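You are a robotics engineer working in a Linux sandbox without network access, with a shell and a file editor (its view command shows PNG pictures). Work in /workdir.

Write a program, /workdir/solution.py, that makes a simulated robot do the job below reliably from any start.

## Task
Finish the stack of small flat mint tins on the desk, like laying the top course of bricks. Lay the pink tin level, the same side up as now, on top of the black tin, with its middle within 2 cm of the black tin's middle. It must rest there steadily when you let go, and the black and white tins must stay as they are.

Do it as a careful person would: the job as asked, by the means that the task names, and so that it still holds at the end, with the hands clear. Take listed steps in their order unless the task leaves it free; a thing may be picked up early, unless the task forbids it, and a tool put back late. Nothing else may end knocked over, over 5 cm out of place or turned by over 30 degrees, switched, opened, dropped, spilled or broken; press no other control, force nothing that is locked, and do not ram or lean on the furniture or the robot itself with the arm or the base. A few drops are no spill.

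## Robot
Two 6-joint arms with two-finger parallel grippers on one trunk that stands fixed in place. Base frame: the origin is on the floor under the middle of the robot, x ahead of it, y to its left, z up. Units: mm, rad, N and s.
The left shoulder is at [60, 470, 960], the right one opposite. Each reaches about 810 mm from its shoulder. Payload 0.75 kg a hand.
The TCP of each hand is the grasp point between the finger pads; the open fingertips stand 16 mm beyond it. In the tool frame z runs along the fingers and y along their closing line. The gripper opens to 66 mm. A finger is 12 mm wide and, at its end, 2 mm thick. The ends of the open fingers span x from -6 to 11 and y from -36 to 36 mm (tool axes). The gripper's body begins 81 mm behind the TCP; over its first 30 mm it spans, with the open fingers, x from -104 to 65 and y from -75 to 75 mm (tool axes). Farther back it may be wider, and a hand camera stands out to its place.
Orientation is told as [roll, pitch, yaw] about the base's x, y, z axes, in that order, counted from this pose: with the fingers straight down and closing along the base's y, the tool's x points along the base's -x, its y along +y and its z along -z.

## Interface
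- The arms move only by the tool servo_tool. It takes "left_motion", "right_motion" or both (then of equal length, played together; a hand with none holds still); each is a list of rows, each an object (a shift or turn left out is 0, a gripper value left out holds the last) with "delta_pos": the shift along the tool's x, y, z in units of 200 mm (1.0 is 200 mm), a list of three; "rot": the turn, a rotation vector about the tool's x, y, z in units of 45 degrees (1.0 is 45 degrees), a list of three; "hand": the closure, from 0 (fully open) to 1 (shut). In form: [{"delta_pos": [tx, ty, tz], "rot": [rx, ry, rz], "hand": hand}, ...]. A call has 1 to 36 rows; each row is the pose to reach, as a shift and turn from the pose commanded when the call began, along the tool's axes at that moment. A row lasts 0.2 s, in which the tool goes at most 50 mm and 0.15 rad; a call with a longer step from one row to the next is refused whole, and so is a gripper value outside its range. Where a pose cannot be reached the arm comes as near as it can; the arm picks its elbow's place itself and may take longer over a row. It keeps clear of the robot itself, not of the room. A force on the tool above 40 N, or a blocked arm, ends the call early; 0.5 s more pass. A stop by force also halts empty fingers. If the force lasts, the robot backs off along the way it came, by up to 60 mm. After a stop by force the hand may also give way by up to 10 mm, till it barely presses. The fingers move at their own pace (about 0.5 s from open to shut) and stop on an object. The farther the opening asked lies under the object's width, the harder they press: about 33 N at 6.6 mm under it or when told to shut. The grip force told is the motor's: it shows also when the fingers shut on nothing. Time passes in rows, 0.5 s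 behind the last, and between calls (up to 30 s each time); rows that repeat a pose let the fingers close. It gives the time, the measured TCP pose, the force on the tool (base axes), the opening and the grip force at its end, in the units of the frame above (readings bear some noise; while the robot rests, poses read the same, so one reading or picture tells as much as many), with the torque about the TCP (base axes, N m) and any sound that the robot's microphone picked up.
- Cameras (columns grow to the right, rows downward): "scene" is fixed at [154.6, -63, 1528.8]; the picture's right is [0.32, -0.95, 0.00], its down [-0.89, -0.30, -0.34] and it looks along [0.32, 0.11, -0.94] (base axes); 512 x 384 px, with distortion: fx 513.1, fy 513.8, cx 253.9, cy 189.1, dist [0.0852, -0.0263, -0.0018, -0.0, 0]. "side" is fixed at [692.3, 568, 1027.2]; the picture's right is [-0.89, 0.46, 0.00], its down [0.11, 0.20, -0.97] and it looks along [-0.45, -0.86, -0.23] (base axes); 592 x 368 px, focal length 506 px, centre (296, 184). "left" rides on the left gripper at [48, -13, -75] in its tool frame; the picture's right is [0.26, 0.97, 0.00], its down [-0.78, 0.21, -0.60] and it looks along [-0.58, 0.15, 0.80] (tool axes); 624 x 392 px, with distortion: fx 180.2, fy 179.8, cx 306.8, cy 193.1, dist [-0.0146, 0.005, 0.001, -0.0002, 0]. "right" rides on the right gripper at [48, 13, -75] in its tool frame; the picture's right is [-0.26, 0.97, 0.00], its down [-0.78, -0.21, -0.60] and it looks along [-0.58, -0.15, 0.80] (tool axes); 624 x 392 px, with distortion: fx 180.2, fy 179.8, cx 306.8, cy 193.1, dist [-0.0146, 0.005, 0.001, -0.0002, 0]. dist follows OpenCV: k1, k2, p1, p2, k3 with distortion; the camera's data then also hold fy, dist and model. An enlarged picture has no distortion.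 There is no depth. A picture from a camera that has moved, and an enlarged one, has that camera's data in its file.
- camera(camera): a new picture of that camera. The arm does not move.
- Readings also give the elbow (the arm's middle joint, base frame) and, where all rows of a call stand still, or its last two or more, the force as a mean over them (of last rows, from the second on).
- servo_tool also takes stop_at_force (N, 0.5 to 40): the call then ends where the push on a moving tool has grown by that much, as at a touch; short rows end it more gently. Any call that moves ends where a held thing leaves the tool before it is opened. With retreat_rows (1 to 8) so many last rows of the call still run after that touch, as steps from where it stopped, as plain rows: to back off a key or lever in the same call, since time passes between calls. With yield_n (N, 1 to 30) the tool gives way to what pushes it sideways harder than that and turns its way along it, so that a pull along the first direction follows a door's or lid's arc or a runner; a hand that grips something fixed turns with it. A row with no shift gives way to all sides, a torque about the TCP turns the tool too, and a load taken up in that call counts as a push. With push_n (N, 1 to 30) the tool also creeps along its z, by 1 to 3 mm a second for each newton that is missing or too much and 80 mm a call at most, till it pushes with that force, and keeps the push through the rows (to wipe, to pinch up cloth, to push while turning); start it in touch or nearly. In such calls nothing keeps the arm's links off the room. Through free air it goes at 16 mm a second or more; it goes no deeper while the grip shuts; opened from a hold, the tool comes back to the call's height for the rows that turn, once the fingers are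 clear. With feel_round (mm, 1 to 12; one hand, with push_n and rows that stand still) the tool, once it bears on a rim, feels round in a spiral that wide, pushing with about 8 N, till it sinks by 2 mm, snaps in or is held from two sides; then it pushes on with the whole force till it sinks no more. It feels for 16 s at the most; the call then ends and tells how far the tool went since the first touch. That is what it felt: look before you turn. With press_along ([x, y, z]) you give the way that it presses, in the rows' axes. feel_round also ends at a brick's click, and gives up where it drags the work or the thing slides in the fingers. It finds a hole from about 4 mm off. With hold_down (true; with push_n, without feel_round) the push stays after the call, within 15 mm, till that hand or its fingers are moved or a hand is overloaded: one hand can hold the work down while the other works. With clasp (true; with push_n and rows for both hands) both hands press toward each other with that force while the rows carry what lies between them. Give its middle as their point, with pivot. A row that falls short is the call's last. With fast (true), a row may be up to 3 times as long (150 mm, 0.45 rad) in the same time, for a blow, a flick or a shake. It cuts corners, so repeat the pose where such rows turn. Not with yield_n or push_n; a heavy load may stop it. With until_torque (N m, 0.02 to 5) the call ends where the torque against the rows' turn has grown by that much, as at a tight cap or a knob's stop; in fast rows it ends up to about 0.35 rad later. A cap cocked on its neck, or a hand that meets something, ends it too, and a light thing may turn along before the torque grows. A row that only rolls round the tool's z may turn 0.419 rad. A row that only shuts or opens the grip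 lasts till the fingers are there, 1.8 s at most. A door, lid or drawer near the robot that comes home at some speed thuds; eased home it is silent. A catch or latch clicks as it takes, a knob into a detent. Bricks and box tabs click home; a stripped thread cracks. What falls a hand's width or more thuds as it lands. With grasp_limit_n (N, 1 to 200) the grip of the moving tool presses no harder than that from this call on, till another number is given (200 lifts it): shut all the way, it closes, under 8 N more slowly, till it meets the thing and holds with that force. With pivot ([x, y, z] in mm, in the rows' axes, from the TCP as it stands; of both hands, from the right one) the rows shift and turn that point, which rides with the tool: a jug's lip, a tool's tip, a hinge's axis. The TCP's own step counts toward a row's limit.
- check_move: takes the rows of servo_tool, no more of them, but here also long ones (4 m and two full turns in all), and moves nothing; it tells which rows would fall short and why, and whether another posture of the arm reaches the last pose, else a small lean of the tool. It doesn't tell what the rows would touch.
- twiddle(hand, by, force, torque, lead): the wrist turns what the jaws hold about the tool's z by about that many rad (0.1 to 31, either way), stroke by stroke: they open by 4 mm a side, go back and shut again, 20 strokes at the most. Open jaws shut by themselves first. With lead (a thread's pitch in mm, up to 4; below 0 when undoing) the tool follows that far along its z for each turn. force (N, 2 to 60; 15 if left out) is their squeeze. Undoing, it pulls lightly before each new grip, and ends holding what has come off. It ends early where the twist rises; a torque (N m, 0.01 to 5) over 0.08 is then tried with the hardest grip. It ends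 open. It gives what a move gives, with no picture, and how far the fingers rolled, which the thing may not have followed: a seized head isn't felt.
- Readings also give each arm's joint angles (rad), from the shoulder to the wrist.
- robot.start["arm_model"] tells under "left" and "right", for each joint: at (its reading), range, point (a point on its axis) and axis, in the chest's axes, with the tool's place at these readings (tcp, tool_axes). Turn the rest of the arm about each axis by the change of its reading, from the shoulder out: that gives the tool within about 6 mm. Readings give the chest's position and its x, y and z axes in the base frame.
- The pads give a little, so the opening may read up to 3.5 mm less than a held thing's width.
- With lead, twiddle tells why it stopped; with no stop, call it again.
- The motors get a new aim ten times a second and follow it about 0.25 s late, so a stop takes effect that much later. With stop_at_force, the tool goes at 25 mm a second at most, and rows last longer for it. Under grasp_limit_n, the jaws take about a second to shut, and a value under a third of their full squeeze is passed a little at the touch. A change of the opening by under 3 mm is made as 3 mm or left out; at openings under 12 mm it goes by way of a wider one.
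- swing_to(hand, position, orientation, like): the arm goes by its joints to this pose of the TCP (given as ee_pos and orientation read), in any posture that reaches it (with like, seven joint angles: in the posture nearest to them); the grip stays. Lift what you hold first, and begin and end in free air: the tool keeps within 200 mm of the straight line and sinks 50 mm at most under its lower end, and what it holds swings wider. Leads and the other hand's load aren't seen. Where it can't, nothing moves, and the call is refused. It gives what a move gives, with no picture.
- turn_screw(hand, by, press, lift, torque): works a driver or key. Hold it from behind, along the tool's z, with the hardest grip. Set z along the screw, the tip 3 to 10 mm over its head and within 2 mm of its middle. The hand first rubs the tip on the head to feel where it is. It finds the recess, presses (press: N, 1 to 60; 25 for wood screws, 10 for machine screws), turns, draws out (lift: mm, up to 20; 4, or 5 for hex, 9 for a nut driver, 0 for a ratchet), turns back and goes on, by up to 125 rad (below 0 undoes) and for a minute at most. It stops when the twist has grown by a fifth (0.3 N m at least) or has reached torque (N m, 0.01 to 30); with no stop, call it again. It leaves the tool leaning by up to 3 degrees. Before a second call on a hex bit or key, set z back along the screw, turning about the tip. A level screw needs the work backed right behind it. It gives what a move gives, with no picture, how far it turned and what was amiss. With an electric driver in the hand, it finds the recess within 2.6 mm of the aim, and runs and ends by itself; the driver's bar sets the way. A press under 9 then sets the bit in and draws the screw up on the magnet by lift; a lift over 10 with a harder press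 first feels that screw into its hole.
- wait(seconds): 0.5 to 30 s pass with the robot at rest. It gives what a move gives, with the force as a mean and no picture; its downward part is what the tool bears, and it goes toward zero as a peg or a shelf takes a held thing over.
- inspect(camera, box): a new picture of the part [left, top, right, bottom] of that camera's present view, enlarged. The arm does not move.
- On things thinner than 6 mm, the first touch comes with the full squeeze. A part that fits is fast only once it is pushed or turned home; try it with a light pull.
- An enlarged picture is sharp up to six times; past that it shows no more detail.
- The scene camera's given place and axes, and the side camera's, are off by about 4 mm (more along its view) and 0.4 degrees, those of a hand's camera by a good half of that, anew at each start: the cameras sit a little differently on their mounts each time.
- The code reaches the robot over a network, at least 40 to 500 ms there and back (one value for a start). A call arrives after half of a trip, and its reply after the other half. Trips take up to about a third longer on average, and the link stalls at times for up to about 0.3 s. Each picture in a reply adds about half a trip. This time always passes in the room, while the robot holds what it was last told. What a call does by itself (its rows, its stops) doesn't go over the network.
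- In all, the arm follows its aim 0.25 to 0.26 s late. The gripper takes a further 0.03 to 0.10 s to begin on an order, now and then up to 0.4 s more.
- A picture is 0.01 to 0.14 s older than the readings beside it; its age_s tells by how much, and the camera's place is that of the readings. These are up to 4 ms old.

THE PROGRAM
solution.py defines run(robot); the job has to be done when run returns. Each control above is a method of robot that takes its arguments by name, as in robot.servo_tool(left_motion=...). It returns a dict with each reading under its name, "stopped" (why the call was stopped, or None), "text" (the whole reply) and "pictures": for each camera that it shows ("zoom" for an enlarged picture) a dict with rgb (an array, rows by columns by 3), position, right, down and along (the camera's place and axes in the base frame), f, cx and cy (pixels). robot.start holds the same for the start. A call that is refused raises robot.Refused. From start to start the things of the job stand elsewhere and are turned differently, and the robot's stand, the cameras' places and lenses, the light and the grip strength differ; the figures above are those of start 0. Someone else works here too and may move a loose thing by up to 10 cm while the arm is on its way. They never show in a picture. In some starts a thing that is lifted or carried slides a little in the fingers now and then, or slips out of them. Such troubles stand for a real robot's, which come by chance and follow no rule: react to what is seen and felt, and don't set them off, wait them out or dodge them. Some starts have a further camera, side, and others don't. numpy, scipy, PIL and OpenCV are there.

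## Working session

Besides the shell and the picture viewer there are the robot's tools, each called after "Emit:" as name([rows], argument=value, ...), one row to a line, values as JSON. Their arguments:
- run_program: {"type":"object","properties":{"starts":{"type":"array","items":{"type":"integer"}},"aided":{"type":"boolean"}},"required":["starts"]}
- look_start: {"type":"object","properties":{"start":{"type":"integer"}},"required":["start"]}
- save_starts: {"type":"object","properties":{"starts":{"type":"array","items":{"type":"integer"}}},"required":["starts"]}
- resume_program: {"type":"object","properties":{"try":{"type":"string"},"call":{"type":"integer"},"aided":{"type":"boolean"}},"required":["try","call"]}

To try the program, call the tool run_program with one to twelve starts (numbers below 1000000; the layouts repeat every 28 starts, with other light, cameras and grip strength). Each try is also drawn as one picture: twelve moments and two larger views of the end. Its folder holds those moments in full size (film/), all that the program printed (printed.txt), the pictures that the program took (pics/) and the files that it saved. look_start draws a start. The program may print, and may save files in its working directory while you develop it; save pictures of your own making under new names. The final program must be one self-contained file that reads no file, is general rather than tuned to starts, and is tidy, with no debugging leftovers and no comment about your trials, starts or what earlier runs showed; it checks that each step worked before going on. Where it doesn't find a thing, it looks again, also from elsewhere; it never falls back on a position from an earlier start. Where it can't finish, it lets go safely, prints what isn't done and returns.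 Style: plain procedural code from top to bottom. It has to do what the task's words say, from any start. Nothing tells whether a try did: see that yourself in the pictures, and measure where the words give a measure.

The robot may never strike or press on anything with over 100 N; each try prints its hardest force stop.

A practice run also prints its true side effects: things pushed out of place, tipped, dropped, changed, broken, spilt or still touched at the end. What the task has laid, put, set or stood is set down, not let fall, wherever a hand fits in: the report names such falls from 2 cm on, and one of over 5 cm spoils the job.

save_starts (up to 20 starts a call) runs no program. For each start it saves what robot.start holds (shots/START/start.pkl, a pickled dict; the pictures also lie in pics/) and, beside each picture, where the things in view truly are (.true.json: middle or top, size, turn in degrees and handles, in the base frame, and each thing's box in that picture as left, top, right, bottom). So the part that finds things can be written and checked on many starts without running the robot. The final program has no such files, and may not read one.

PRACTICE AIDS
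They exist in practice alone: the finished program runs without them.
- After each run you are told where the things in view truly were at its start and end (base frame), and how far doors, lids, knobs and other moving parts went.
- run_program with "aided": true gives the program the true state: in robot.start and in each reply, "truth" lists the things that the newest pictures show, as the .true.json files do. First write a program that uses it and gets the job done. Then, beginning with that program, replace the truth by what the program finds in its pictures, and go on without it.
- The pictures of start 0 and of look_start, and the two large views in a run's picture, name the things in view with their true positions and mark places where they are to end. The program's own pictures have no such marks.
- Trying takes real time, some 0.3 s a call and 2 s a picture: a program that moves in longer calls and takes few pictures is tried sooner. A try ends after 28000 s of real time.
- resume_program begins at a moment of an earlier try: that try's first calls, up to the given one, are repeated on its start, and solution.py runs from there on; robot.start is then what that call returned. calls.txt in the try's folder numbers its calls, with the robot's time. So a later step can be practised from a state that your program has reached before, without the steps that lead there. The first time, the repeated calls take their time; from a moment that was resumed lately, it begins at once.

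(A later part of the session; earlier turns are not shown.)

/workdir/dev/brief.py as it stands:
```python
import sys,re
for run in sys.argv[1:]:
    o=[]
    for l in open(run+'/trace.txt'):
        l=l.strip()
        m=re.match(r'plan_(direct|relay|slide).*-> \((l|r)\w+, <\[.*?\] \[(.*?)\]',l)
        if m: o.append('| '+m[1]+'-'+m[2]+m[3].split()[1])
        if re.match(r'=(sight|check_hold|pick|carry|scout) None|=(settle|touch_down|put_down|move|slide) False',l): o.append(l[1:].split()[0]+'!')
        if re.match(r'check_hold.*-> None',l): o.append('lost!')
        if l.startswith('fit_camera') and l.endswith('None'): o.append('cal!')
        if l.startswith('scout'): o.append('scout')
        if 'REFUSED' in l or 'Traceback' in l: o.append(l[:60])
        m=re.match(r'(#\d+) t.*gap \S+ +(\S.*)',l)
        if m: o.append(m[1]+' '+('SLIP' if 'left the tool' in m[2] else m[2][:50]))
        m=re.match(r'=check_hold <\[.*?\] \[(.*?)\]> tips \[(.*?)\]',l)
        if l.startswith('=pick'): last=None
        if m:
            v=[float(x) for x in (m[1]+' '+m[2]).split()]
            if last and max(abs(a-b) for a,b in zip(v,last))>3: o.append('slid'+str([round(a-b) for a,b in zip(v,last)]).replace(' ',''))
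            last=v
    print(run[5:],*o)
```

```bash
cd /workdir && sed -n 700,1030p dev/core.py; cat mk.sh; cat dev/wrap.py
```

```text
def strain(arm, tools, spare):
    """A cost that grows as the arm is stretched; infinite if it cannot go through these poses."""
    reach = np.array([reach_of(arm, tool) for tool in tools])
    if min(reach) < 280 or max(reach) > FULL_REACH - spare:
        return np.inf
    x, y, _ = np.transpose([transform(tool, WRIST) - arm["pivots"][SHOULDER] for tool in tools])
    rolls = [np.arctan2(-tool[0, 1], tool[1, 1]) for tool in tools] - np.arctan2(y, x)
    lean = max(tilt_of(tool @ FINGERS_DOWN) for tool in tools)
    if max(abs(rolls)) > 2.75 or np.ptp(rolls) > np.pi or lean > 46:
        return np.inf
    return sum((np.maximum(reach - EASY_REACH, 0) / 18) ** 2)


def best_grip(arm, places, desk, margin=4):
    """The easiest grip that serves at all these places of the tin, and its cost."""
    costs = [cost + strain(arm, [place @ grip for place in places], margin) for cost, grip in GRIPS]
    for index in np.argsort(costs):
        grip = GRIPS[index][1]
        if np.isfinite(costs[index]) and all(
                is_clear(desk, transform(place @ grip, OPEN_HAND), margin) for place in places):
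            return grip, costs[index]
    return None, np.inf


def stop_beside(arm, top):
    """Where the held tin pauses, so that the black lid shows between the fingers."""
    away = np.sign(transform(inv(top), arm["pivots"][SHOULDER]))
    return top @ pose((10 * away[0], -(LENGTH + 9) * away[1], CLEARANCE))


def plan_backdrops(arm, desk):
    """Poses of the hand, those first from which its camera sees the fingers against bare desk."""
    hand = pose((0, 0, desk["level"] + 70)) @ grip_pose(LOOKING_LEAN, arm["side"])
    eye = (hand @ arm["lens"]["frame"])[:3, 3]
    outline = finger_outline(OPEN)[0]
    rays = transform(hand, outline[outline[:, 2] > -20]) - eye
    ground = eye + rays * (desk["level"] - eye[2]) / rays[:, 2:]
    room = cv2.distanceTransform(desk["bare"] & (desk["heights"][4] == 0), cv2.DIST_L2, 3)
    spots = sorted(lattice(range(400, 620, 20), range(-240, 241, 20), [0]),
                   key=lambda spot: np.exp(-room[map_cells(ground + spot)] / 20).sum())
    return [tool for tool in (pose(spot) @ hand for spot in spots)
            if strain(arm, [tool], 0) == 0 and is_clear(desk, transform(raised(tool, -30), OPEN_HAND), 10)]


def plan_direct(arms, pink, top, desk):
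    """The arm and grip that take the tin straight to the stack, or None."""
    options = [(arm, *best_grip(arm, [pink, stop_beside(arm, top), top], desk)) for arm in arms]
    arm, grip, _ = min(options, key=lambda option: option[2])
    return None if grip is None else (arm, grip)


def plan_relay(arms, pink, top, desk):
    """An arm, a grip and a bare spot from which the tin can go on to the stack, or None."""
    givers = [arm for arm in arms if best_grip(arm, [pink], desk)[0] is not None]
    takers = [arm for arm in arms if best_grip(arm, [top], desk)[0] is not None]
    best, lowest = None, np.inf
    for offset in lattice(np.arange(-200, 201, 16), np.arange(-320, 321, 16), [-2 * HEIGHT]):
        spot = pose(offset) @ top
        if not (givers and takers and lies_within(desk["bare"], spot, 25)
                and is_clear(desk, transform(spot, tin_points(15)), 10)):
            continue
        onward = norm(offset) / 40 + min(best_grip(arm, [spot, top], desk, 10)[1] for arm in takers)
        unturned = pose(shift_between(pink, spot) * (1, 1, 0)) @ pink
        for arm in givers if onward < lowest else ():
            for place, penalty in ((spot, 0), (unturned, 20 if tilt_of(pink) > 5 else np.inf)):
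                grip, cost = best_grip(arm, [pink, place], desk)
                if cost + penalty + onward < lowest:
                    best, lowest = (arm, grip, place), cost + penalty + onward
    return best


def lid_touches(arms, pink, desk):
    """Arms, each with a pose of its shut fingertips on the lid's middle, leaning toward the shoulder."""
    touches = []
    for lean, yaw, arm in product(np.radians([15, 25, 35, 45]), np.radians([90, 110, 65, 30, 0, -40]), arms):
        axis = np.cross(pink[:3, 3] - arm["pivots"][SHOULDER], (0, 0, 1))
        tool = (pose(pink[:3, 3], lean * axis / norm(axis)) @ pose(turn=(0, 0, yaw * arm["side"]))
                @ FINGERS_DOWN @ pose(-FINGERTIPS))
        cost = strain(arm, [tool], 4) + lean
        if np.isfinite(cost) and is_clear(desk, transform(raised(tool, 24), OPEN_HAND)):
            touches.append((cost, arm, inv(pink) @ tool))
    return [touch[1:] for touch in sorted(touches, key=lambda touch: touch[0])]


def behind(touch, heading):
    """The pose moved from the lid to just behind the tin, with the fingertips close above the desk."""
    touch = touch @ pose((0, 0, HEIGHT / 2))
    points = transform(touch, SHUT_HAND)
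    points = points[points[:, 2] < 0]
    back = WIDTH / 2
    while within_outline(points - back * heading).any():
        back += 1
    return pose(-(back + RUN_UP) * heading) @ touch


def can_slide(arm, first, stroke, desk):
    """Whether the shut hand can take this pose and go on by the stroke."""
    tools = [first] + blend(first, pose(stroke) @ first, 6)
    return (np.isfinite(strain(arm, tools, 4))
            and all(is_clear(desk, transform(tool, SHUT_HAND)) for tool in tools))


def plan_slide(arms, pink, desk):
    """How to shift the tin to where it lies flat and can be gripped, or None.

    The tin is pushed from behind if the hand can get there, and otherwise drawn by its lid.
    Gives the arm, its pose on the lid, its pose behind the tin (or None) and the stroke.
    """
    if lowest_of(pink) > desk["level"] + HEIGHT:
        return None  # It lies on the stack and would fall.
    touches = lid_touches(arms, pink, desk)
    flat = raised(levelled(pink), desk["level"] + HEIGHT - pink[2, 3])
    core = tin_points(-3, (HEIGHT / 2,))
    steps = np.arange(-180, 181, 6)
    drawn = None
    for offset in sorted(lattice(steps, steps, [0]), key=norm):
        if drawn and norm(offset) > norm(drawn[-1]) + 60:
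            break
        spot = pose(offset) @ flat
        way = blend(pink, pose(offset) @ pink, 6) + [spot]
        if not (norm(offset) > 15 and lies_within(desk["top"], spot, -8)
                and all(is_clear(desk, transform(tin, core), 0) for tin in way)
                and any(best_grip(arm, [spot], desk, 10)[0] is not None for arm in arms)):
            continue
        heading = offset @ pink[:3, :3] / norm(offset)
        square_on = np.abs(heading[:2]).max() > 0.93
        stroke = offset * (1 + RUN_UP / norm(offset))
        for arm, touch in touches:
            if square_on and can_slide(arm, pink @ behind(touch, heading), stroke, desk):
                return arm, touch, behind(touch, heading), stroke
            if not drawn and can_slide(arm, pink @ touch, offset, desk):
                drawn = arm, touch, None, offset
    return drawn


def plan_route(tin, goal, grip, desk):
    """Waypoints that carry the tin low and, as far as can be, over the flat desk."""
    body = np.vstack([tin_points(), transform(grip, hand_points(WIDTH))]) - (0, 0, 8)
    flat = desk["top"] & (desk["heights"][4] == 0)
    dx, dy, _ = shift_between(tin, goal)
    detours = [[], [(dx, 0, 0)], [(0, dy, 0)], [(dx, dy, 0)]]
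    detours += [[(x, y, 0) for y in ys] for x in dx * np.arange(1, 8) / 8 for ys in ([dy], [0, dy])]
    options = []
    for height, corners in product((CARRY_HEIGHT, 2 * HEIGHT + CLEARANCE, 65, 100), detours):
        lifted = raised(tin, max(desk["level"] + HEIGHT + height - tin[2, 3], CLEARANCE))
        route = [lifted] + [pose(shift) @ lifted for shift in corners] + [goal]
        steps = [step for leg in zip(route, route[1:])
                 for step in blend(*leg, 1 + int(norm(shift_between(*leg)) / 8))][:-1]
        bumps = sum(not is_clear(desk, transform(step, body)) for step in steps)
        overhangs = sum(not lies_within(flat, step, 0) for step in steps)
        options.append((bumps, height + len(steps) + 4 * len(corners) + 6 * overhangs, route))
    return min(options, key=lambda option: option[:2])[2]


# ================================================================= actions
def calibrate(robot, arm, desk):
    """Find out, once, where the hand's camera really sits. Failing that, its given place serves."""
    for tool in plan_backdrops(arm, desk)[:12:4]:
        if arm["calibrated"] or not move(robot, arm, tool):
            return
        zoom = enlarge(robot, arm["name"], arm["lens"], lattice([-28, 24], [-42, 42], [-30, 16]))
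        mount = fit_camera_mount(zoom, arm["gap"])
        if mount is not None:
            arm["lens"]["frame"], arm["calibrated"] = mount, True


def approach(robot, arm, pink, grip, desk):
    """Bring the open hand over the tin, looking as it sinks. Gives the tin's pose or None."""
    calibrate(robot, arm, desk)
    if not move(robot, arm, raised(pink @ grip, 140)):
        return None
    for heights, tolerance in (((75, 52), 26), ((35, 28), 9)):
        for height in heights:
            if not move(robot, arm, raised(pink @ grip, height), 12.0):
                return None
            seen = sight(robot, arm, "pink", pink, tolerance)
            if seen is not None:
                break
        else:
            return None
        pink = seen
    return pink


def pick(robot, arm, pink, grip, desk):
    """Grip the pink tin across its width. Gives its pose as this arm measures it, or None."""
    pink = approach(robot, arm, pink, grip, desk)
    for height, tolerance in ((GRIP_DEPTH + 11, (2.5, 5, 5)), (0, (4, 5, 1.6))):
        for leeway in (1, 1, 1.2, 1.6):
            if pink is None or not move(robot, arm, raised(pink @ grip, height), 5.0):
                return None
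            pink = sight(robot, arm, "pink", pink, 8)
            if pink is None:
                return None
            tips = transform(inv(raised(pink, height)) @ tool_of(arm), FINGERTIPS)
            if (np.abs(tips - transform(grip, FINGERTIPS)) < np.multiply(tolerance, leeway)).all():
                break
        else:
            return None
    set_fingers(robot, arm, 1.0)
    return pink if holds_tin(arm) else None


def check_hold(robot, arm, grip):
    """The grip as it now is, or None if the tin has left the fingers."""
    tin = look(robot, arm, "pink", tool_of(arm) @ inv(grip)) if holds_tin(arm) else None
    return None if tin is None else inv(tin) @ tool_of(arm)


def carry(robot, arm, grip, waypoints, tolerance):
    """Take the held tin through these poses. Gives the grip at the end, or None."""
    for waypoint in waypoints:
        if grip is None or not settle(robot, arm, waypoint @ grip, 12.0, tolerance):
            return None
        grip = check_hold(robot, arm, grip)
    return grip


def let_go(robot, arm):
    ease_off(robot, arm)
    set_fingers(robot, arm, 0.0)
    move(robot, arm, raised(tool_of(arm), 30), 5.0)


def put_down(robot, arm, grip, place):
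    """Lower the held tin until it is borne. False if it does not come to rest at its place."""
    for tolerance in (4, 6, 9):
        grip = carry(robot, arm, grip, [raised(place, CLEARANCE)], 4.0)
        if grip is None:
            return False
        if norm(shift_between(tool_of(arm) @ inv(grip), place)[:2]) > tolerance:
            continue
        if not (settle(robot, arm, raised(place, 9) @ grip, 3.0, 3.0)
                and move(robot, arm, raised(place, 4) @ grip, 2.0) and touch_down(robot, arm, 22)):
            return False
        grip = check_hold(robot, arm, grip)
        if grip is not None and norm(shift_between(tool_of(arm) @ inv(grip), place)) < GOOD_ENOUGH:
            let_go(robot, arm)
            return True
    return False


def transfer(robot, arm, grip, pink, place, desk, black=None):
    """Pick the pink tin up and lay it on a place: on the desk or, if given, on the black tin."""
    pause = raised(place, CARRY_HEIGHT) if black is None else stop_beside(arm, place)
    route = plan_route(pink, pause, grip, desk)
    seen = pick(robot, arm, pink, grip, desk)
    if seen is None:
        return False
    to_arm = pose(shift_between(pink, seen))  # from the fixed camera's measures to this arm's
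    grip = carry(robot, arm, grip, [to_arm @ waypoint for waypoint in route], 7.0)
    if grip is None:
        return False
    seen = None if black is None else sight(robot, arm, "black", to_arm @ black, 25)
    if seen is not None:
        to_arm = pose(shift_between(black, seen))
        if shift_between(to_arm @ place, tool_of(arm) @ inv(grip))[2] < CLEARANCE - 2:
            grip = carry(robot, arm, grip, [to_arm @ pause], 4.0)
    return put_down(robot, arm, grip, to_arm @ place)


def slide(robot, arm, touch, push, stroke, pink, desk):
    """Shift the tin over the desk with the shut fingertips, which rest on its lid or stand behind it."""
    pink = approach(robot, arm, pink, touch, desk)
    if pink is None:
        return False
    set_fingers(robot, arm, 1.0)
    if push is None:
        # Aiming a little under the lid keeps a light load on it all the way.
        return (settle(robot, arm, raised(pink @ touch, 9), 5.0, 3.0) and touch_down(robot, arm, 22)
                and move(robot, arm, raised(pose(stroke) @ tool_of(arm), -5), 3.0))
    return (move(robot, arm, raised(pink @ push, 38), 8.0)
            and settle(robot, arm, raised(pink @ push, 14), 5.0, 3.0)
            and settle(robot, arm, pink @ push, 3.0, 2.5)
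            and move(robot, arm, pose(stroke) @ pink @ push, 3.0))


def break_off(robot, arm, desk):
    """Set down whatever is between the fingers, right where it is."""
    if 3 < arm["gap"] < OPEN - 1:
        for _ in range(3):
            if touch_down(robot, arm, tool_of(arm)[2, 3] - desk["level"]):
                break
        let_go(robot, arm)


def advance(robot, arms, pink, black, top, desk, stuck):
    """Try the next step toward the stack; False if there is none. If gripping is stuck, slide the tin."""
    way_out = plan_slide(arms, pink, desk) if stuck else None
    if not way_out and (plan := plan_direct(arms, pink, top, desk)):
        arm, grip = plan
        worked = transfer(robot, arm, grip, pink, top, desk, black)
    elif not way_out and (plan := plan_relay(arms, pink, top, desk)):
        arm, grip, spot = plan
        worked = transfer(robot, arm, grip, pink, spot, desk)
    elif plan := way_out or plan_slide(arms, pink, desk):
        arm, touch, push, stroke = plan
        worked = slide(robot, arm, touch, push, stroke, pink, desk)
    else:
        return False
    if not worked:
        break_off(robot, arm, desk)
    return True


def run(robot):
    """Look at the desk and take one step, until the pictures show the pink tin on the black one."""
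    arms = [new_arm(robot, "left"), new_arm(robot, "right")]
    black, last_pink, idle_rounds = None, np.eye(4), 0
    for rounds_left in range(ROUNDS, -1, -1):
        found = survey(robot, arms, black)
        if found is None:
            print("Not done: the lids of the pink and the black tin were not both found.")
            return
        pink, black, desk = found
        top = turned_like(raised(black, HEIGHT), pink)
        distance = norm(shift_between(pink, top))
        if distance < GOOD_ENOUGH and tilt_of(pink) < 5:
            print("Done: the pink tin lies on the black tin.")
            return
        if not rounds_left or sum(arm["blocked"] for arm in arms) > 2:
            break
        idle_rounds = idle_rounds + 1 if norm(shift_between(last_pink, pink)) < 3 else 0
        last_pink = pink
        if not advance(robot, arms, pink, black, top, desk, stuck=idle_rounds % 3 == 2):
            break
    print(f"Not done: the pink tin is {distance:.0f} mm from its place on the black tin.")
cat dev/core.py dev/wrap.py $1 > solution.py && python -c "import solution"


# ---- dev wrapper
import pickle as _pk, traceback as _tb, time as _time
np.set_printoptions(precision=1, suppress=True, linewidth=220)
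_T = []; _L = []; _S = {'depth': 0, 'n': 0, 'clock': 0}
def _fmt(v):
    if isinstance(v, np.ndarray) and v.shape == (4, 4):
        R = v[:3, :3]
        if R[2, 2] < 0: R = R @ FINGERS_DOWN[:3, :3]
        return f"<{v[:3,3]} {np.degrees(Rotation.from_matrix(R).as_euler('xyz'))}>"
    if isinstance(v, dict): return v.get('name', '{}')
    if isinstance(v, (tuple, list)): return '(' + ', '.join(_fmt(x) for x in v) + ')'
    if isinstance(v, _Spy): return ''
    if isinstance(v, float): return f'{v:.2f}'
    return str(v)[:80]
def _log(*a): _T.append('  ' * _S['depth'] + ' '.join(str(x) for x in a))
def _trace(name):
    f = globals()[name]
    def g(*a, **k):
        _log(name, *[_fmt(x) for x in a]); i = len(_T); _S['depth'] += 1; t = _time.process_time()
        try: r = f(*a, **k)
        finally: _S['depth'] -= 1
        extra = f' [{_time.process_time()-t:.1f}s]' if name.startswith('plan') else ''
        if name == 'sight' and r is not None: extra = f" skew {np.degrees(turn_between(np.eye(4), a[1]['skew']))} tips {transform(inv(r) @ tool_of(a[1]), FINGERTIPS)}"
        if name == 'check_hold' and r is not None: extra = f" tips {transform(r, FINGERTIPS)} tin {_fmt(tool_of(a[1]) @ inv(r))}"
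        if len(_T) == i: _T[-1] += ' -> ' + _fmt(r) + extra
        else: _log('=' + name, _fmt(r) + extra)
        return r
    globals()[name] = g
class _Spy:
    def __init__(s, r): s.r = r; s.start = r.start; s.Refused = r.Refused; _L.append(('start', {}, r.start))
    def __getattr__(s, name):
        def call(**k):
            _S['n'] += 1
            try: r = getattr(s.r, name)(**k)
            except s.r.Refused as e:
                _log('#REFUSED', name, e); raise
            _L.append((name, k, r))
            if 'left_ee_pos' in r:
                for h in ('left', 'right'):
                    if h + '_motion' in k or k.get('hand') == h:
                        _log(f"#{_S['n']} t{r['clock']} {h[0]} rows {len(k.get(h+'_motion', []))} at {r[h+'_ee_pos']} {np.degrees(r[h+'_orientation'])} F {r[h+'_force']} gap {r[h+'_finger_gap']}/{r[h+'_grasp_force']}", r['stopped'] or '', [l for l in r['text'].splitlines() if 'sound' in l.lower()] or '')
            else:
                tr = [(t['centre'], t['yaw']) for t in r.get('truth', []) if t['name'] == 'mint tin']
                _log(f"#{_S['n']} {name} {k}", tr[:2] or '')
            return r
        return call
for _n in '''survey locate plan_direct plan_relay plan_slide plan_route plan_push approach pick check_hold carry let_go put_down transfer slide sight look touch_down settle move park set_fingers fit_camera_mount fit_lid calibrate scout rescue'''.split():
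    if _n in globals(): _trace(_n)
_run = run
def run(robot):
    try: _run(_Spy(robot))
    except Exception:
        _log(_tb.format_exc()); print(_tb.format_exc()[-600:])
    finally:
        open('trace.txt', 'w').write('\n'.join(_T) + '\n')
        _pk.dump(_L, open('log.pkl', 'wb'))
```

```bash
cd /workdir && sh mk.sh && echo built && ls runs | tail -15
```

```text
built
021_start2
021_start7
021_start8
022_start196
022_start197
022_start198
022_start199
022_start200
022_start201
022_start202
022_start203
022_start204
022_start207
022_start208
022_start225
```

Emit:
run_program(starts=[205,206,209,210,211,212,213,214,215,216,217,218])

```text
start 205: the program ran to its end; ended at 155 s after 90 calls; force stops 0; side effects: none; picture: runs/023_start205/film.png
truly, at the start (base frame, mm): mint tin middle [500.0, 193.0, 732.0], turned -180.0 degrees; mint tin middle [480.0, -90.0, 746.0], turned -180.0 degrees; mint tin middle [480.0, -90.0, 732.0], turned -180.0 degrees; portable speaker volume dial middle [640.0, -18.0, 796.0], turned to 0.0 degrees (shut 0.0, open 180.0); computer mouse middle [680.0, 250.0, 746.0], turned -160.0 degrees; mouse mat middle [690.0, 220.0, 726.0], turned -176.0 degrees; portable speaker middle [680.0, -15.0, 754.0], turned -175.0 degrees; portable speaker power button middle [740.0, -10.0, 786.0], slid to -0.0 (shut 0.0, open 2.0)
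truly, at the end (base frame, mm): mint tin middle [480.0, -92.0, 760.0], turned 179.0 degrees; mint tin middle [480.0, -90.0, 746.0], turned -180.0 degrees; hair clip jaw middle [401.0, 610.0, 732.0], turned to -0.0 degrees (shut 0.0, open 30.0); hair clip middle [400.0, 610.0, 728.0], turned -150.0 degrees; drinking bottle middle [490.0, 650.0, 806.0], turned 180.0 degrees; takeaway cup middle [410.0, 770.0, 805.0], turned 180.0 degrees; mint tin middle [480.0, -90.0, 732.0], turned -180.0 degrees
truly, parts that move: portable speaker volume dial turns from 0 (shut) to 180 (open) degrees: 0 at the start, 0 to 0 on the way, 0 at the end; portable speaker power button slides from 0 (shut) to 2 (open) mm: -0 at the start, -0 to -0 on the way, -0 at the end; hair clip jaw turns from 0 (shut) to 30 (open) degrees: -0 at the start, -0 to -0 on the way, -0 at the end; laptop lid turns from 0 (shut) to 115 (open) degrees: -0 at the start, -0 to -0 on the way, -0 at the end
Done: the pink tin lies on the black tin.

start 206: the program ran to its end; ended at 75 s after 45 calls; force stops 0; side effects: none; picture: runs/023_start206/film.png
truly, at the start (base frame, mm): mint tin middle [405.0, 39.0, 732.0], turned 180.0 degrees; mint tin middle [480.0, -90.0, 746.0], turned 180.0 degrees; mint tin middle [480.0, -90.0, 732.0], turned 180.0 degrees; portable speaker volume dial middle [640.0, -19.0, 796.0], turned to 0.0 degrees (shut 0.0, open 180.0); portable speaker middle [680.0, -15.0, 754.0], turned -175.0 degrees; computer mouse middle [680.0, 250.0, 746.0], turned -160.0 degrees
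truly, at the end (base frame, mm): mint tin middle [480.0, -89.0, 760.0], turned -180.0 degrees; mint tin middle [481.0, -89.0, 746.0], turned 179.0 degrees; bottle cap middle [490.0, 650.0, 876.0], turned 180.0 degrees; hair clip jaw middle [401.0, 610.0, 732.0], turned to -0.0 degrees (shut 0.0, open 30.0); hair clip middle [400.0, 610.0, 728.0], turned -150.0 degrees; drinking bottle middle [490.0, 650.0, 806.0], turned 180.0 degrees; takeaway cup middle [410.0, 770.0, 805.0], turned 180.0 degrees
truly, parts that move: portable speaker volume dial turns from 0 (shut) to 180 (open) degrees: 0 at the start, 0 to 0 on the way, 0 at the end; hair clip jaw turns from 0 (shut) to 30 (open) degrees: -0 at the start, -0 to -0 on the way, -0 at the end; portable speaker power button slides from 0 (shut) to 2 (open) mm: -0 at the start, -0 to -0 on the way, -0 at the end
Done: the pink tin lies on the black tin.

start 209: the program ran to its end; ended at 174 s after 90 calls; force stops 0; side effects: none; picture: runs/023_start209/film.png
truly, at the start (base frame, mm): mint tin middle [509.0, 199.0, 732.0], turned -180.0 degrees; mint tin middle [530.0, -90.0, 746.0], turned -180.0 degrees; mint tin middle [530.0, -90.0, 732.0], turned -180.0 degrees; portable speaker volume dial middle [690.0, -18.0, 796.0], turned to 0.0 degrees (shut 0.0, open 180.0); computer mouse middle [730.0, 250.0, 746.0], turned -160.0 degrees; mouse mat middle [740.0, 220.0, 726.0], turned -176.0 degrees
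truly, at the end (base frame, mm): mint tin middle [529.0, -90.0, 760.0], turned -179.0 degrees; mint tin middle [530.0, -90.0, 746.0], turned -180.0 degrees; bottle cap middle [540.0, 650.0, 876.0], turned 180.0 degrees; hair clip jaw middle [451.0, 610.0, 732.0], turned to -0.0 degrees (shut 0.0, open 30.0); hair clip middle [450.0, 610.0, 728.0], turned -150.0 degrees; drinking bottle middle [540.0, 650.0, 806.0], turned 180.0 degrees; cup lid middle [460.0, 770.0, 894.0], turned 180.0 degrees
truly, parts that move: portable speaker volume dial turns from 0 (shut) to 180 (open) degrees: 0 at the start, 0 to 0 on the way, 0 at the end; hair clip jaw turns from 0 (shut) to 30 (open) degrees: -0 at the start, -0 to -0 on the way, -0 at the end; portable speaker power button slides from 0 (shut) to 2 (open) mm: -0 at the start, -0 to -0 on the way, -0 at the end; laptop lid turns from 0 (shut) to 115 (open) degrees: -0 at the start, -0 to -0 on the way, -0 at the end
Done: the pink tin lies on the black tin.

start 210: the program ran to its end; ended at 78 s after 43 calls; force stops 0; side effects: none; picture: runs/023_start210/film.png
truly, at the start (base frame, mm): mint tin middle [477.0, 34.0, 732.0], turned -180.0 degrees; mint tin middle [530.0, -90.0, 746.0], turned -180.0 degrees; mint tin middle [530.0, -90.0, 732.0], turned -180.0 degrees; portable speaker volume dial middle [690.0, -18.0, 796.0], turned to 0.0 degrees (shut 0.0, open 180.0); portable speaker middle [730.0, -15.0, 754.0], turned -175.0 degrees; computer mouse middle [730.0, 250.0, 746.0], turned -160.0 degrees; mouse mat middle [740.0, 220.0, 726.0], turned -176.0 degrees
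truly, at the end (base frame, mm): mint tin middle [528.0, -89.0, 760.0], turned 180.0 degrees; mint tin middle [530.0, -89.0, 746.0], turned 180.0 degrees; hair clip jaw middle [451.0, 610.0, 732.0], turned to -0.0 degrees (shut 0.0, open 30.0); hair clip middle [450.0, 610.0, 728.0], turned -150.0 degrees; drinking bottle middle [540.0, 650.0, 806.0], turned 180.0 degrees
truly, parts that move: portable speaker volume dial turns from 0 (shut) to 180 (open) degrees: 0 at the start, 0 to 0 on the way, 0 at the end; hair clip jaw turns from 0 (shut) to 30 (open) degrees: -0 at the start, -0 to -0 on the way, -0 at the end; portable speaker power button slides from 0 (shut) to 2 (open) mm: -0 at the start, -0 to -0 on the way, -0 at the end
Done: the pink tin lies on the black tin.

start 211: the program ran to its end; ended at 149 s after 78 calls; force stops 0; side effects: none; picture: runs/023_start211/film.png
truly, at the start (base frame, mm): mint tin middle [537.0, 143.0, 732.0], turned 180.0 degrees; mint tin middle [530.0, -90.0, 746.0], turned 180.0 degrees; mint tin middle [530.0, -90.0, 732.0], turned 180.0 degrees; computer mouse middle [730.0, 250.0, 746.0], turned -160.0 degrees; portable speaker volume dial middle [690.0, -19.0, 796.0], turned to 0.0 degrees (shut 0.0, open 180.0); mouse mat middle [740.0, 220.0, 726.0], turned -176.0 degrees; hair clip jaw middle [451.0, 610.0, 732.0], turned to -0.0 degrees (shut 0.0, open 30.0); hair clip middle [450.0, 610.0, 728.0], turned -150.0 degrees
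truly, at the end (base frame, mm): mint tin middle [527.0, -92.0, 760.0], turned -180.0 degrees; mint tin middle [530.0, -90.0, 746.0], turned -180.0 degrees; bottle cap middle [540.0, 650.0, 876.0], turned 180.0 degrees; hair clip jaw middle [451.0, 610.0, 732.0], turned to -0.0 degrees (shut 0.0, open 30.0); hair clip middle [450.0, 610.0, 728.0], turned -150.0 degrees; drinking bottle middle [540.0, 650.0, 806.0], turned 180.0 degrees; cup lid middle [460.0, 770.0, 894.0], turned 180.0 degrees
truly, parts that move: portable speaker volume dial turns from 0 (shut) to 180 (open) degrees: 0 at the start, 0 to 0 on the way, 0 at the end; hair clip jaw turns from 0 (shut) to 30 (open) degrees: -0 at the start, -0 to -0 on the way, -0 at the end; portable speaker power button slides from 0 (shut) to 2 (open) mm: -0 at the start, -0 to -0 on the way, -0 at the end; laptop lid turns from 0 (shut) to 115 (open) degrees: -0 at the start, -0 to -0 on the way, -0 at the end
Done: the pink tin lies on the black tin.

start 212: the program ran to its end; ended at 151 s after 81 calls; force stops 0; side effects: none; picture: runs/023_start212/film.png
truly, at the start (base frame, mm): mint tin middle [398.0, 138.0, 732.0], turned 180.0 degrees; mint tin middle [480.0, -90.0, 746.0], turned 180.0 degrees; mint tin middle [480.0, -90.0, 732.0], turned 180.0 degrees; portable speaker volume dial middle [640.0, -19.0, 796.0], turned to 0.0 degrees (shut 0.0, open 180.0); portable speaker middle [680.0, -15.0, 754.0], turned -175.0 degrees; portable speaker power button middle [740.0, -10.0, 786.0], slid to -0.0 (shut 0.0, open 2.0)
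truly, at the end (base frame, mm): mint tin middle [481.0, -92.0, 760.0], turned 180.0 degrees; mint tin middle [480.0, -90.0, 746.0], turned -180.0 degrees; bottle cap middle [490.0, 650.0, 876.0], turned 180.0 degrees; hair clip jaw middle [401.0, 610.0, 732.0], turned to -0.0 degrees (shut 0.0, open 30.0); hair clip middle [400.0, 610.0, 728.0], turned -150.0 degrees; drinking bottle middle [490.0, 650.0, 806.0], turned 180.0 degrees; cup lid middle [410.0, 770.0, 894.0], turned 180.0 degrees; takeaway cup middle [410.0, 770.0, 805.0], turned 180.0 degrees
truly, parts that move: portable speaker volume dial turns from 0 (shut) to 180 (open) degrees: 0 at the start, 0 to 0 on the way, 0 at the end; portable speaker power button slides from 0 (shut) to 2 (open) mm: -0 at the start, -0 to -0 on the way, -0 at the end; hair clip jaw turns from 0 (shut) to 30 (open) degrees: -0 at the start, -0 to -0 on the way, -0 at the end
Done: the pink tin lies on the black tin.

start 213: the program ran to its end; ended at 200 s after 107 calls; force stops 0; side effects: none; picture: runs/023_start213/film.png
truly, at the start (base frame, mm): mint tin middle [550.0, 112.0, 732.0], turned 180.0 degrees; mint tin middle [530.0, -90.0, 746.0], turned 180.0 degrees; mint tin middle [530.0, -90.0, 732.0], turned 180.0 degrees; portable speaker volume dial middle [690.0, -19.0, 796.0], turned to 0.0 degrees (shut 0.0, open 180.0)
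truly, at the end (base frame, mm): mint tin middle [531.0, -90.0, 760.0], turned 180.0 degrees; mint tin middle [530.0, -90.0, 746.0], turned 180.0 degrees; bottle cap middle [540.0, 650.0, 876.0], turned 180.0 degrees; cup lid middle [460.0, 770.0, 894.0], turned 180.0 degrees
truly, parts that move: portable speaker volume dial turns from 0 (shut) to 180 (open) degrees: 0 at the start, 0 to 0 on the way, 0 at the end; portable speaker power button slides from 0 (shut) to 2 (open) mm: -0 at the start, -0 to -0 on the way, -0 at the end
Done: the pink tin lies on the black tin.

start 214: the program ran to its end; ended at 163 s after 90 calls; force stops 0; side effects: none; picture: runs/023_start214/film.png
truly, at the start (base frame, mm): mint tin middle [422.0, 169.0, 732.0], turned -180.0 degrees; mint tin middle [480.0, -90.0, 746.0], turned -180.0 degrees; mint tin middle [480.0, -90.0, 732.0], turned -180.0 degrees; portable speaker volume dial middle [640.0, -18.0, 796.0], turned to 0.0 degrees (shut 0.0, open 180.0); portable speaker middle [680.0, -15.0, 754.0], turned -175.0 degrees; portable speaker power button middle [740.0, -10.0, 786.0], slid to -0.0 (shut 0.0, open 2.0)
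truly, at the end (base frame, mm): mint tin middle [477.0, -89.0, 760.0], turned -180.0 degrees; mint tin middle [480.0, -89.0, 746.0], turned 180.0 degrees; bottle cap middle [490.0, 650.0, 876.0], turned 180.0 degrees; hair clip jaw middle [401.0, 610.0, 732.0], turned to -0.0 degrees (shut 0.0, open 30.0); hair clip middle [400.0, 610.0, 728.0], turned -150.0 degrees; drinking bottle middle [490.0, 650.0, 806.0], turned 180.0 degrees; cup lid middle [410.0, 770.0, 894.0], turned 180.0 degrees; takeaway cup middle [410.0, 770.0, 805.0], turned 180.0 degrees; mint tin middle [480.0, -90.0, 732.0], turned 180.0 degrees
truly, parts that move: portable speaker volume dial turns from 0 (shut) to 180 (open) degrees: 0 at the start, 0 to 0 on the way, 0 at the end; portable speaker power button slides from 0 (shut) to 2 (open) mm: -0 at the start, -0 to -0 on the way, -0 at the end; hair clip jaw turns from 0 (shut) to 30 (open) degrees: -0 at the start, -0 to -0 on the way, -0 at the end
Done: the pink tin lies on the black tin.

start 215: the program ran to its end; ended at 136 s after 81 calls; force stops 0; side effects: none; picture: runs/023_start215/film.png
truly, at the start (base frame, mm): mint tin middle [472.0, 108.0, 732.0], turned -180.0 degrees; mint tin middle [530.0, -90.0, 746.0], turned -180.0 degrees; mint tin middle [530.0, -90.0, 732.0], turned -180.0 degrees; portable speaker volume dial middle [690.0, -18.0, 796.0], turned to 0.0 degrees (shut 0.0, open 180.0); portable speaker middle [730.0, -15.0, 754.0], turned -175.0 degrees; portable speaker power button middle [790.0, -10.0, 786.0], slid to -0.0 (shut 0.0, open 2.0)
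truly, at the end (base frame, mm): mint tin middle [530.0, -92.0, 760.0], turned 179.0 degrees; mint tin middle [530.0, -90.0, 746.0], turned 180.0 degrees; bottle cap middle [540.0, 650.0, 876.0], turned 180.0 degrees; hair clip jaw middle [451.0, 610.0, 732.0], turned to -0.0 degrees (shut 0.0, open 30.0); hair clip middle [450.0, 610.0, 728.0], turned -150.0 degrees; drinking bottle middle [540.0, 650.0, 806.0], turned 180.0 degrees; cup lid middle [460.0, 770.0, 894.0], turned 180.0 degrees; takeaway cup middle [460.0, 770.0, 805.0], turned 180.0 degrees
truly, parts that move: portable speaker volume dial turns from 0 (shut) to 180 (open) degrees: 0 at the start, 0 to 0 on the way, 0 at the end; portable speaker power button slides from 0 (shut) to 2 (open) mm: -0 at the start, -0 to -0 on the way, -0 at the end; hair clip jaw turns from 0 (shut) to 30 (open) degrees: -0 at the start, -0 to -0 on the way, -0 at the end
Done: the pink tin lies on the black tin.

start 216: the program ran to its end; ended at 161 s after 97 calls; force stops 0; side effects: none; picture: runs/023_start216/film.png
truly, at the start (base frame, mm): mint tin middle [507.0, 188.0, 732.0], turned -180.0 degrees; mint tin middle [480.0, -90.0, 746.0], turned -180.0 degrees; mint tin middle [480.0, -90.0, 732.0], turned -180.0 degrees; portable speaker volume dial middle [640.0, -18.0, 796.0], turned to 0.0 degrees (shut 0.0, open 180.0); computer mouse middle [680.0, 250.0, 746.0], turned -160.0 degrees; portable speaker middle [680.0, -15.0, 754.0], turned -175.0 degrees
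truly, at the end (base frame, mm): mint tin middle [478.0, -91.0, 760.0], turned 180.0 degrees; mint tin middle [479.0, -89.0, 746.0], turned 180.0 degrees; bottle cap middle [490.0, 650.0, 876.0], turned 180.0 degrees; hair clip jaw middle [401.0, 610.0, 732.0], turned to -0.0 degrees (shut 0.0, open 30.0); hair clip middle [400.0, 610.0, 728.0], turned -150.0 degrees; drinking bottle middle [490.0, 650.0, 806.0], turned 180.0 degrees; cup lid middle [410.0, 770.0, 894.0], turned 180.0 degrees; takeaway cup middle [410.0, 770.0, 805.0], turned 180.0 degrees; mint tin middle [480.0, -90.0, 732.0], turned -180.0 degrees
truly, parts that move: portable speaker volume dial turns from 0 (shut) to 180 (open) degrees: 0 at the start, 0 to 0 on the way, 0 at the end; hair clip jaw turns from 0 (shut) to 30 (open) degrees: -0 at the start, -0 to -0 on the way, -0 at the end; portable speaker power button slides from 0 (shut) to 2 (open) mm: -0 at the start, -0 to -0 on the way, -0 at the end; laptop lid turns from 0 (shut) to 115 (open) degrees: -0 at the start, -0 to -0 on the way, -0 at the end
Done: the pink tin lies on the black tin.

start 217: the program ran to its end; ended at 182 s after 93 calls; force stops 0; side effects: none; picture: runs/023_start217/film.png
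truly, at the start (base frame, mm): mint tin middle [517.0, 208.0, 732.0], turned 180.0 degrees; mint tin middle [530.0, -90.0, 746.0], turned 180.0 degrees; mint tin middle [530.0, -90.0, 732.0], turned 180.0 degrees; computer mouse middle [730.0, 250.0, 746.0], turned -160.0 degrees; hair clip jaw middle [451.0, 610.0, 732.0], turned to -0.0 degrees (shut 0.0, open 30.0); hair clip middle [450.0, 610.0, 728.0], turned -150.0 degrees; portable speaker volume dial middle [690.0, -19.0, 796.0], turned to 0.0 degrees (shut 0.0, open 180.0); mouse mat middle [740.0, 220.0, 726.0], turned -176.0 degrees; drinking bottle middle [540.0, 650.0, 806.0], turned 180.0 degrees
truly, at the end (base frame, mm): mint tin middle [530.0, -89.0, 760.0], turned 180.0 degrees; mint tin middle [530.0, -89.0, 746.0], turned 179.0 degrees; hair clip jaw middle [451.0, 610.0, 732.0], turned to -0.0 degrees (shut 0.0, open 30.0); hair clip middle [450.0, 610.0, 728.0], turned -150.0 degrees; drinking bottle middle [540.0, 650.0, 806.0], turned 180.0 degrees; cup lid middle [460.0, 770.0, 894.0], turned 180.0 degrees
truly, parts that move: hair clip jaw turns from 0 (shut) to 30 (open) degrees: -0 at the start, -0 to -0 on the way, -0 at the end; portable speaker volume dial turns from 0 (shut) to 180 (open) degrees: 0 at the start, 0 to 0 on the way, 0 at the end; portable speaker power button slides from 0 (shut) to 2 (open) mm: -0 at the start, -0 to -0 on the way, -0 at the end; laptop lid turns from 0 (shut) to 115 (open) degrees: -0 at the start, -0 to -0 on the way, -0 at the end
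Done: the pink tin lies on the black tin.

start 218: the program ran to its end; ended at 82 s after 49 calls; force stops 0; side effects: none; picture: runs/023_start218/film.png
truly, at the start (base frame, mm): mint tin middle [410.0, 113.0, 732.0], turned -180.0 degrees; mint tin middle [530.0, -90.0, 746.0], turned -180.0 degrees; mint tin middle [530.0, -90.0, 732.0], turned -180.0 degrees; portable speaker volume dial middle [690.0, -18.0, 796.0], turned to 0.0 degrees (shut 0.0, open 180.0)
truly, at the end (base frame, mm): mint tin middle [528.0, -88.0, 760.0], turned 180.0 degrees; mint tin middle [530.0, -89.0, 746.0], turned 180.0 degrees; bottle cap middle [540.0, 650.0, 876.0], turned 180.0 degrees; hair clip jaw middle [451.0, 610.0, 732.0], turned to -0.0 degrees (shut 0.0, open 30.0); hair clip middle [450.0, 610.0, 728.0], turned -150.0 degrees; drinking bottle middle [540.0, 650.0, 806.0], turned 180.0 degrees; cup lid middle [460.0, 770.0, 894.0], turned 180.0 degrees; takeaway cup middle [460.0, 770.0, 805.0], turned 180.0 degrees
truly, parts that move: portable speaker volume dial turns from 0 (shut) to 180 (open) degrees: 0 at the start, 0 to 0 on the way, 0 at the end; hair clip jaw turns from 0 (shut) to 30 (open) degrees: -0 at the start, -0 to -0 on the way, -0 at the end; portable speaker power button slides from 0 (shut) to 2 (open) mm: -0 at the start, -0 to -0 on the way, -0 at the end
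Done: the pink tin lies on the black tin.
```

View /workdir/runs/023_start213/film.png

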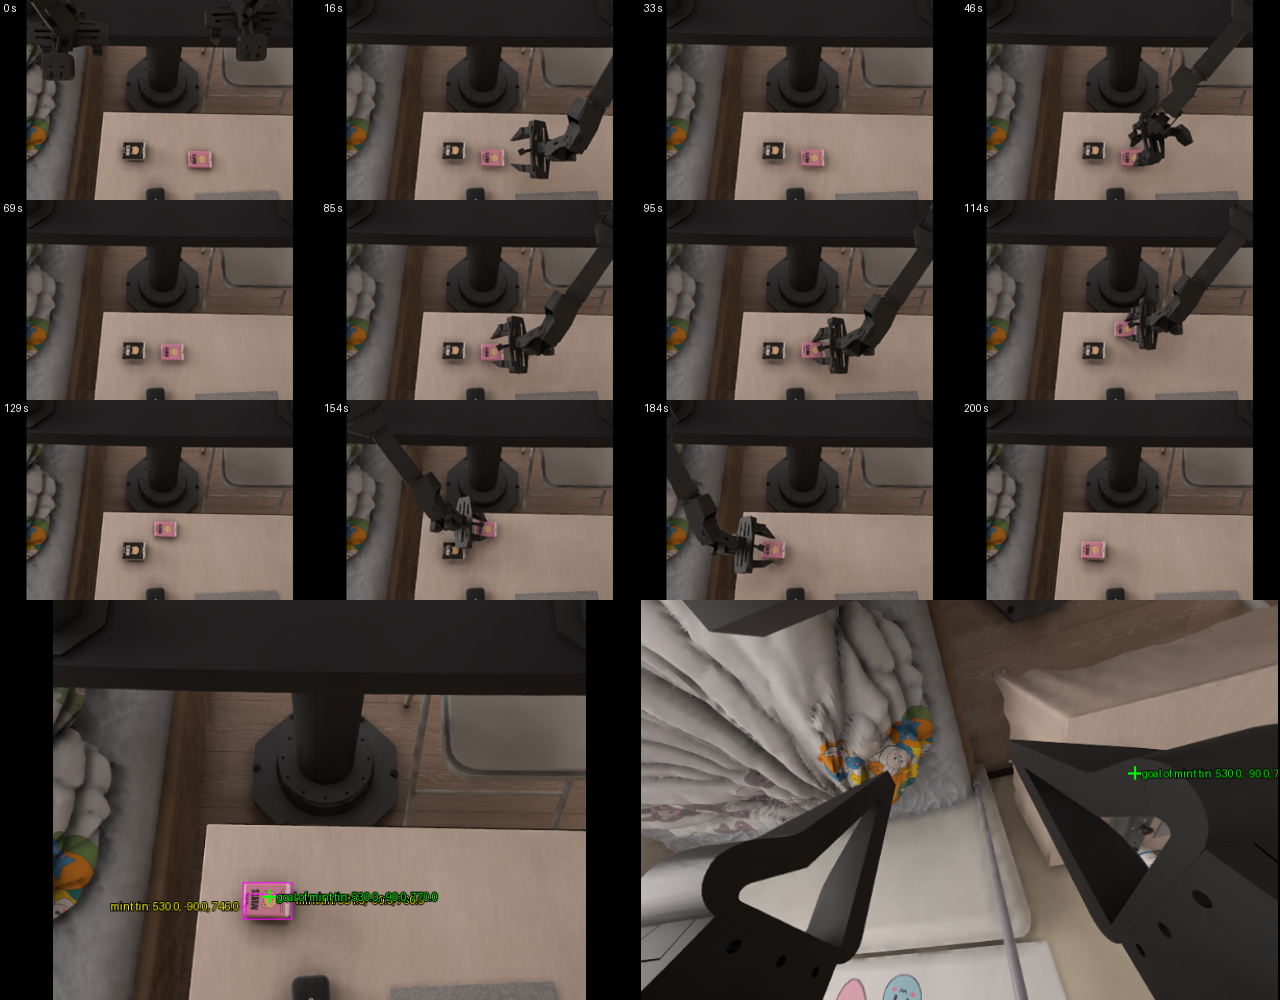

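```bash
cd /workdir && python dev/brief.py runs/023_* | cut -c1-260
```

```text
023_start205 | relay-l15. sight! sight! pick! | relay-l15. | direct-r25.
023_start206 | direct-r25.
023_start209 | relay-l25. sight! sight! pick! | relay-l25. | direct-r35.
023_start210 | direct-r30.
023_start211 | relay-l25. | direct-r35.
023_start212 | relay-l15. | direct-r20.
023_start213 | relay-l25. sight! sight! pick! | slide-l22.6 | relay-l35. | direct-r35. slid[0,3,0,0,0,7]
023_start214 | relay-l15. | direct-r20. sight! sight! pick! | direct-r25.
023_start215 | relay-l20. | direct-r35. slid[1,1,0,0,0,4]
023_start216 | relay-l20. sight! sight! pick! | relay-l20. | direct-r25.
023_start217 | relay-l25. sight! sight! pick! | relay-l25. | direct-r35.
023_start218 | direct-r35. cal! cal! cal!
```

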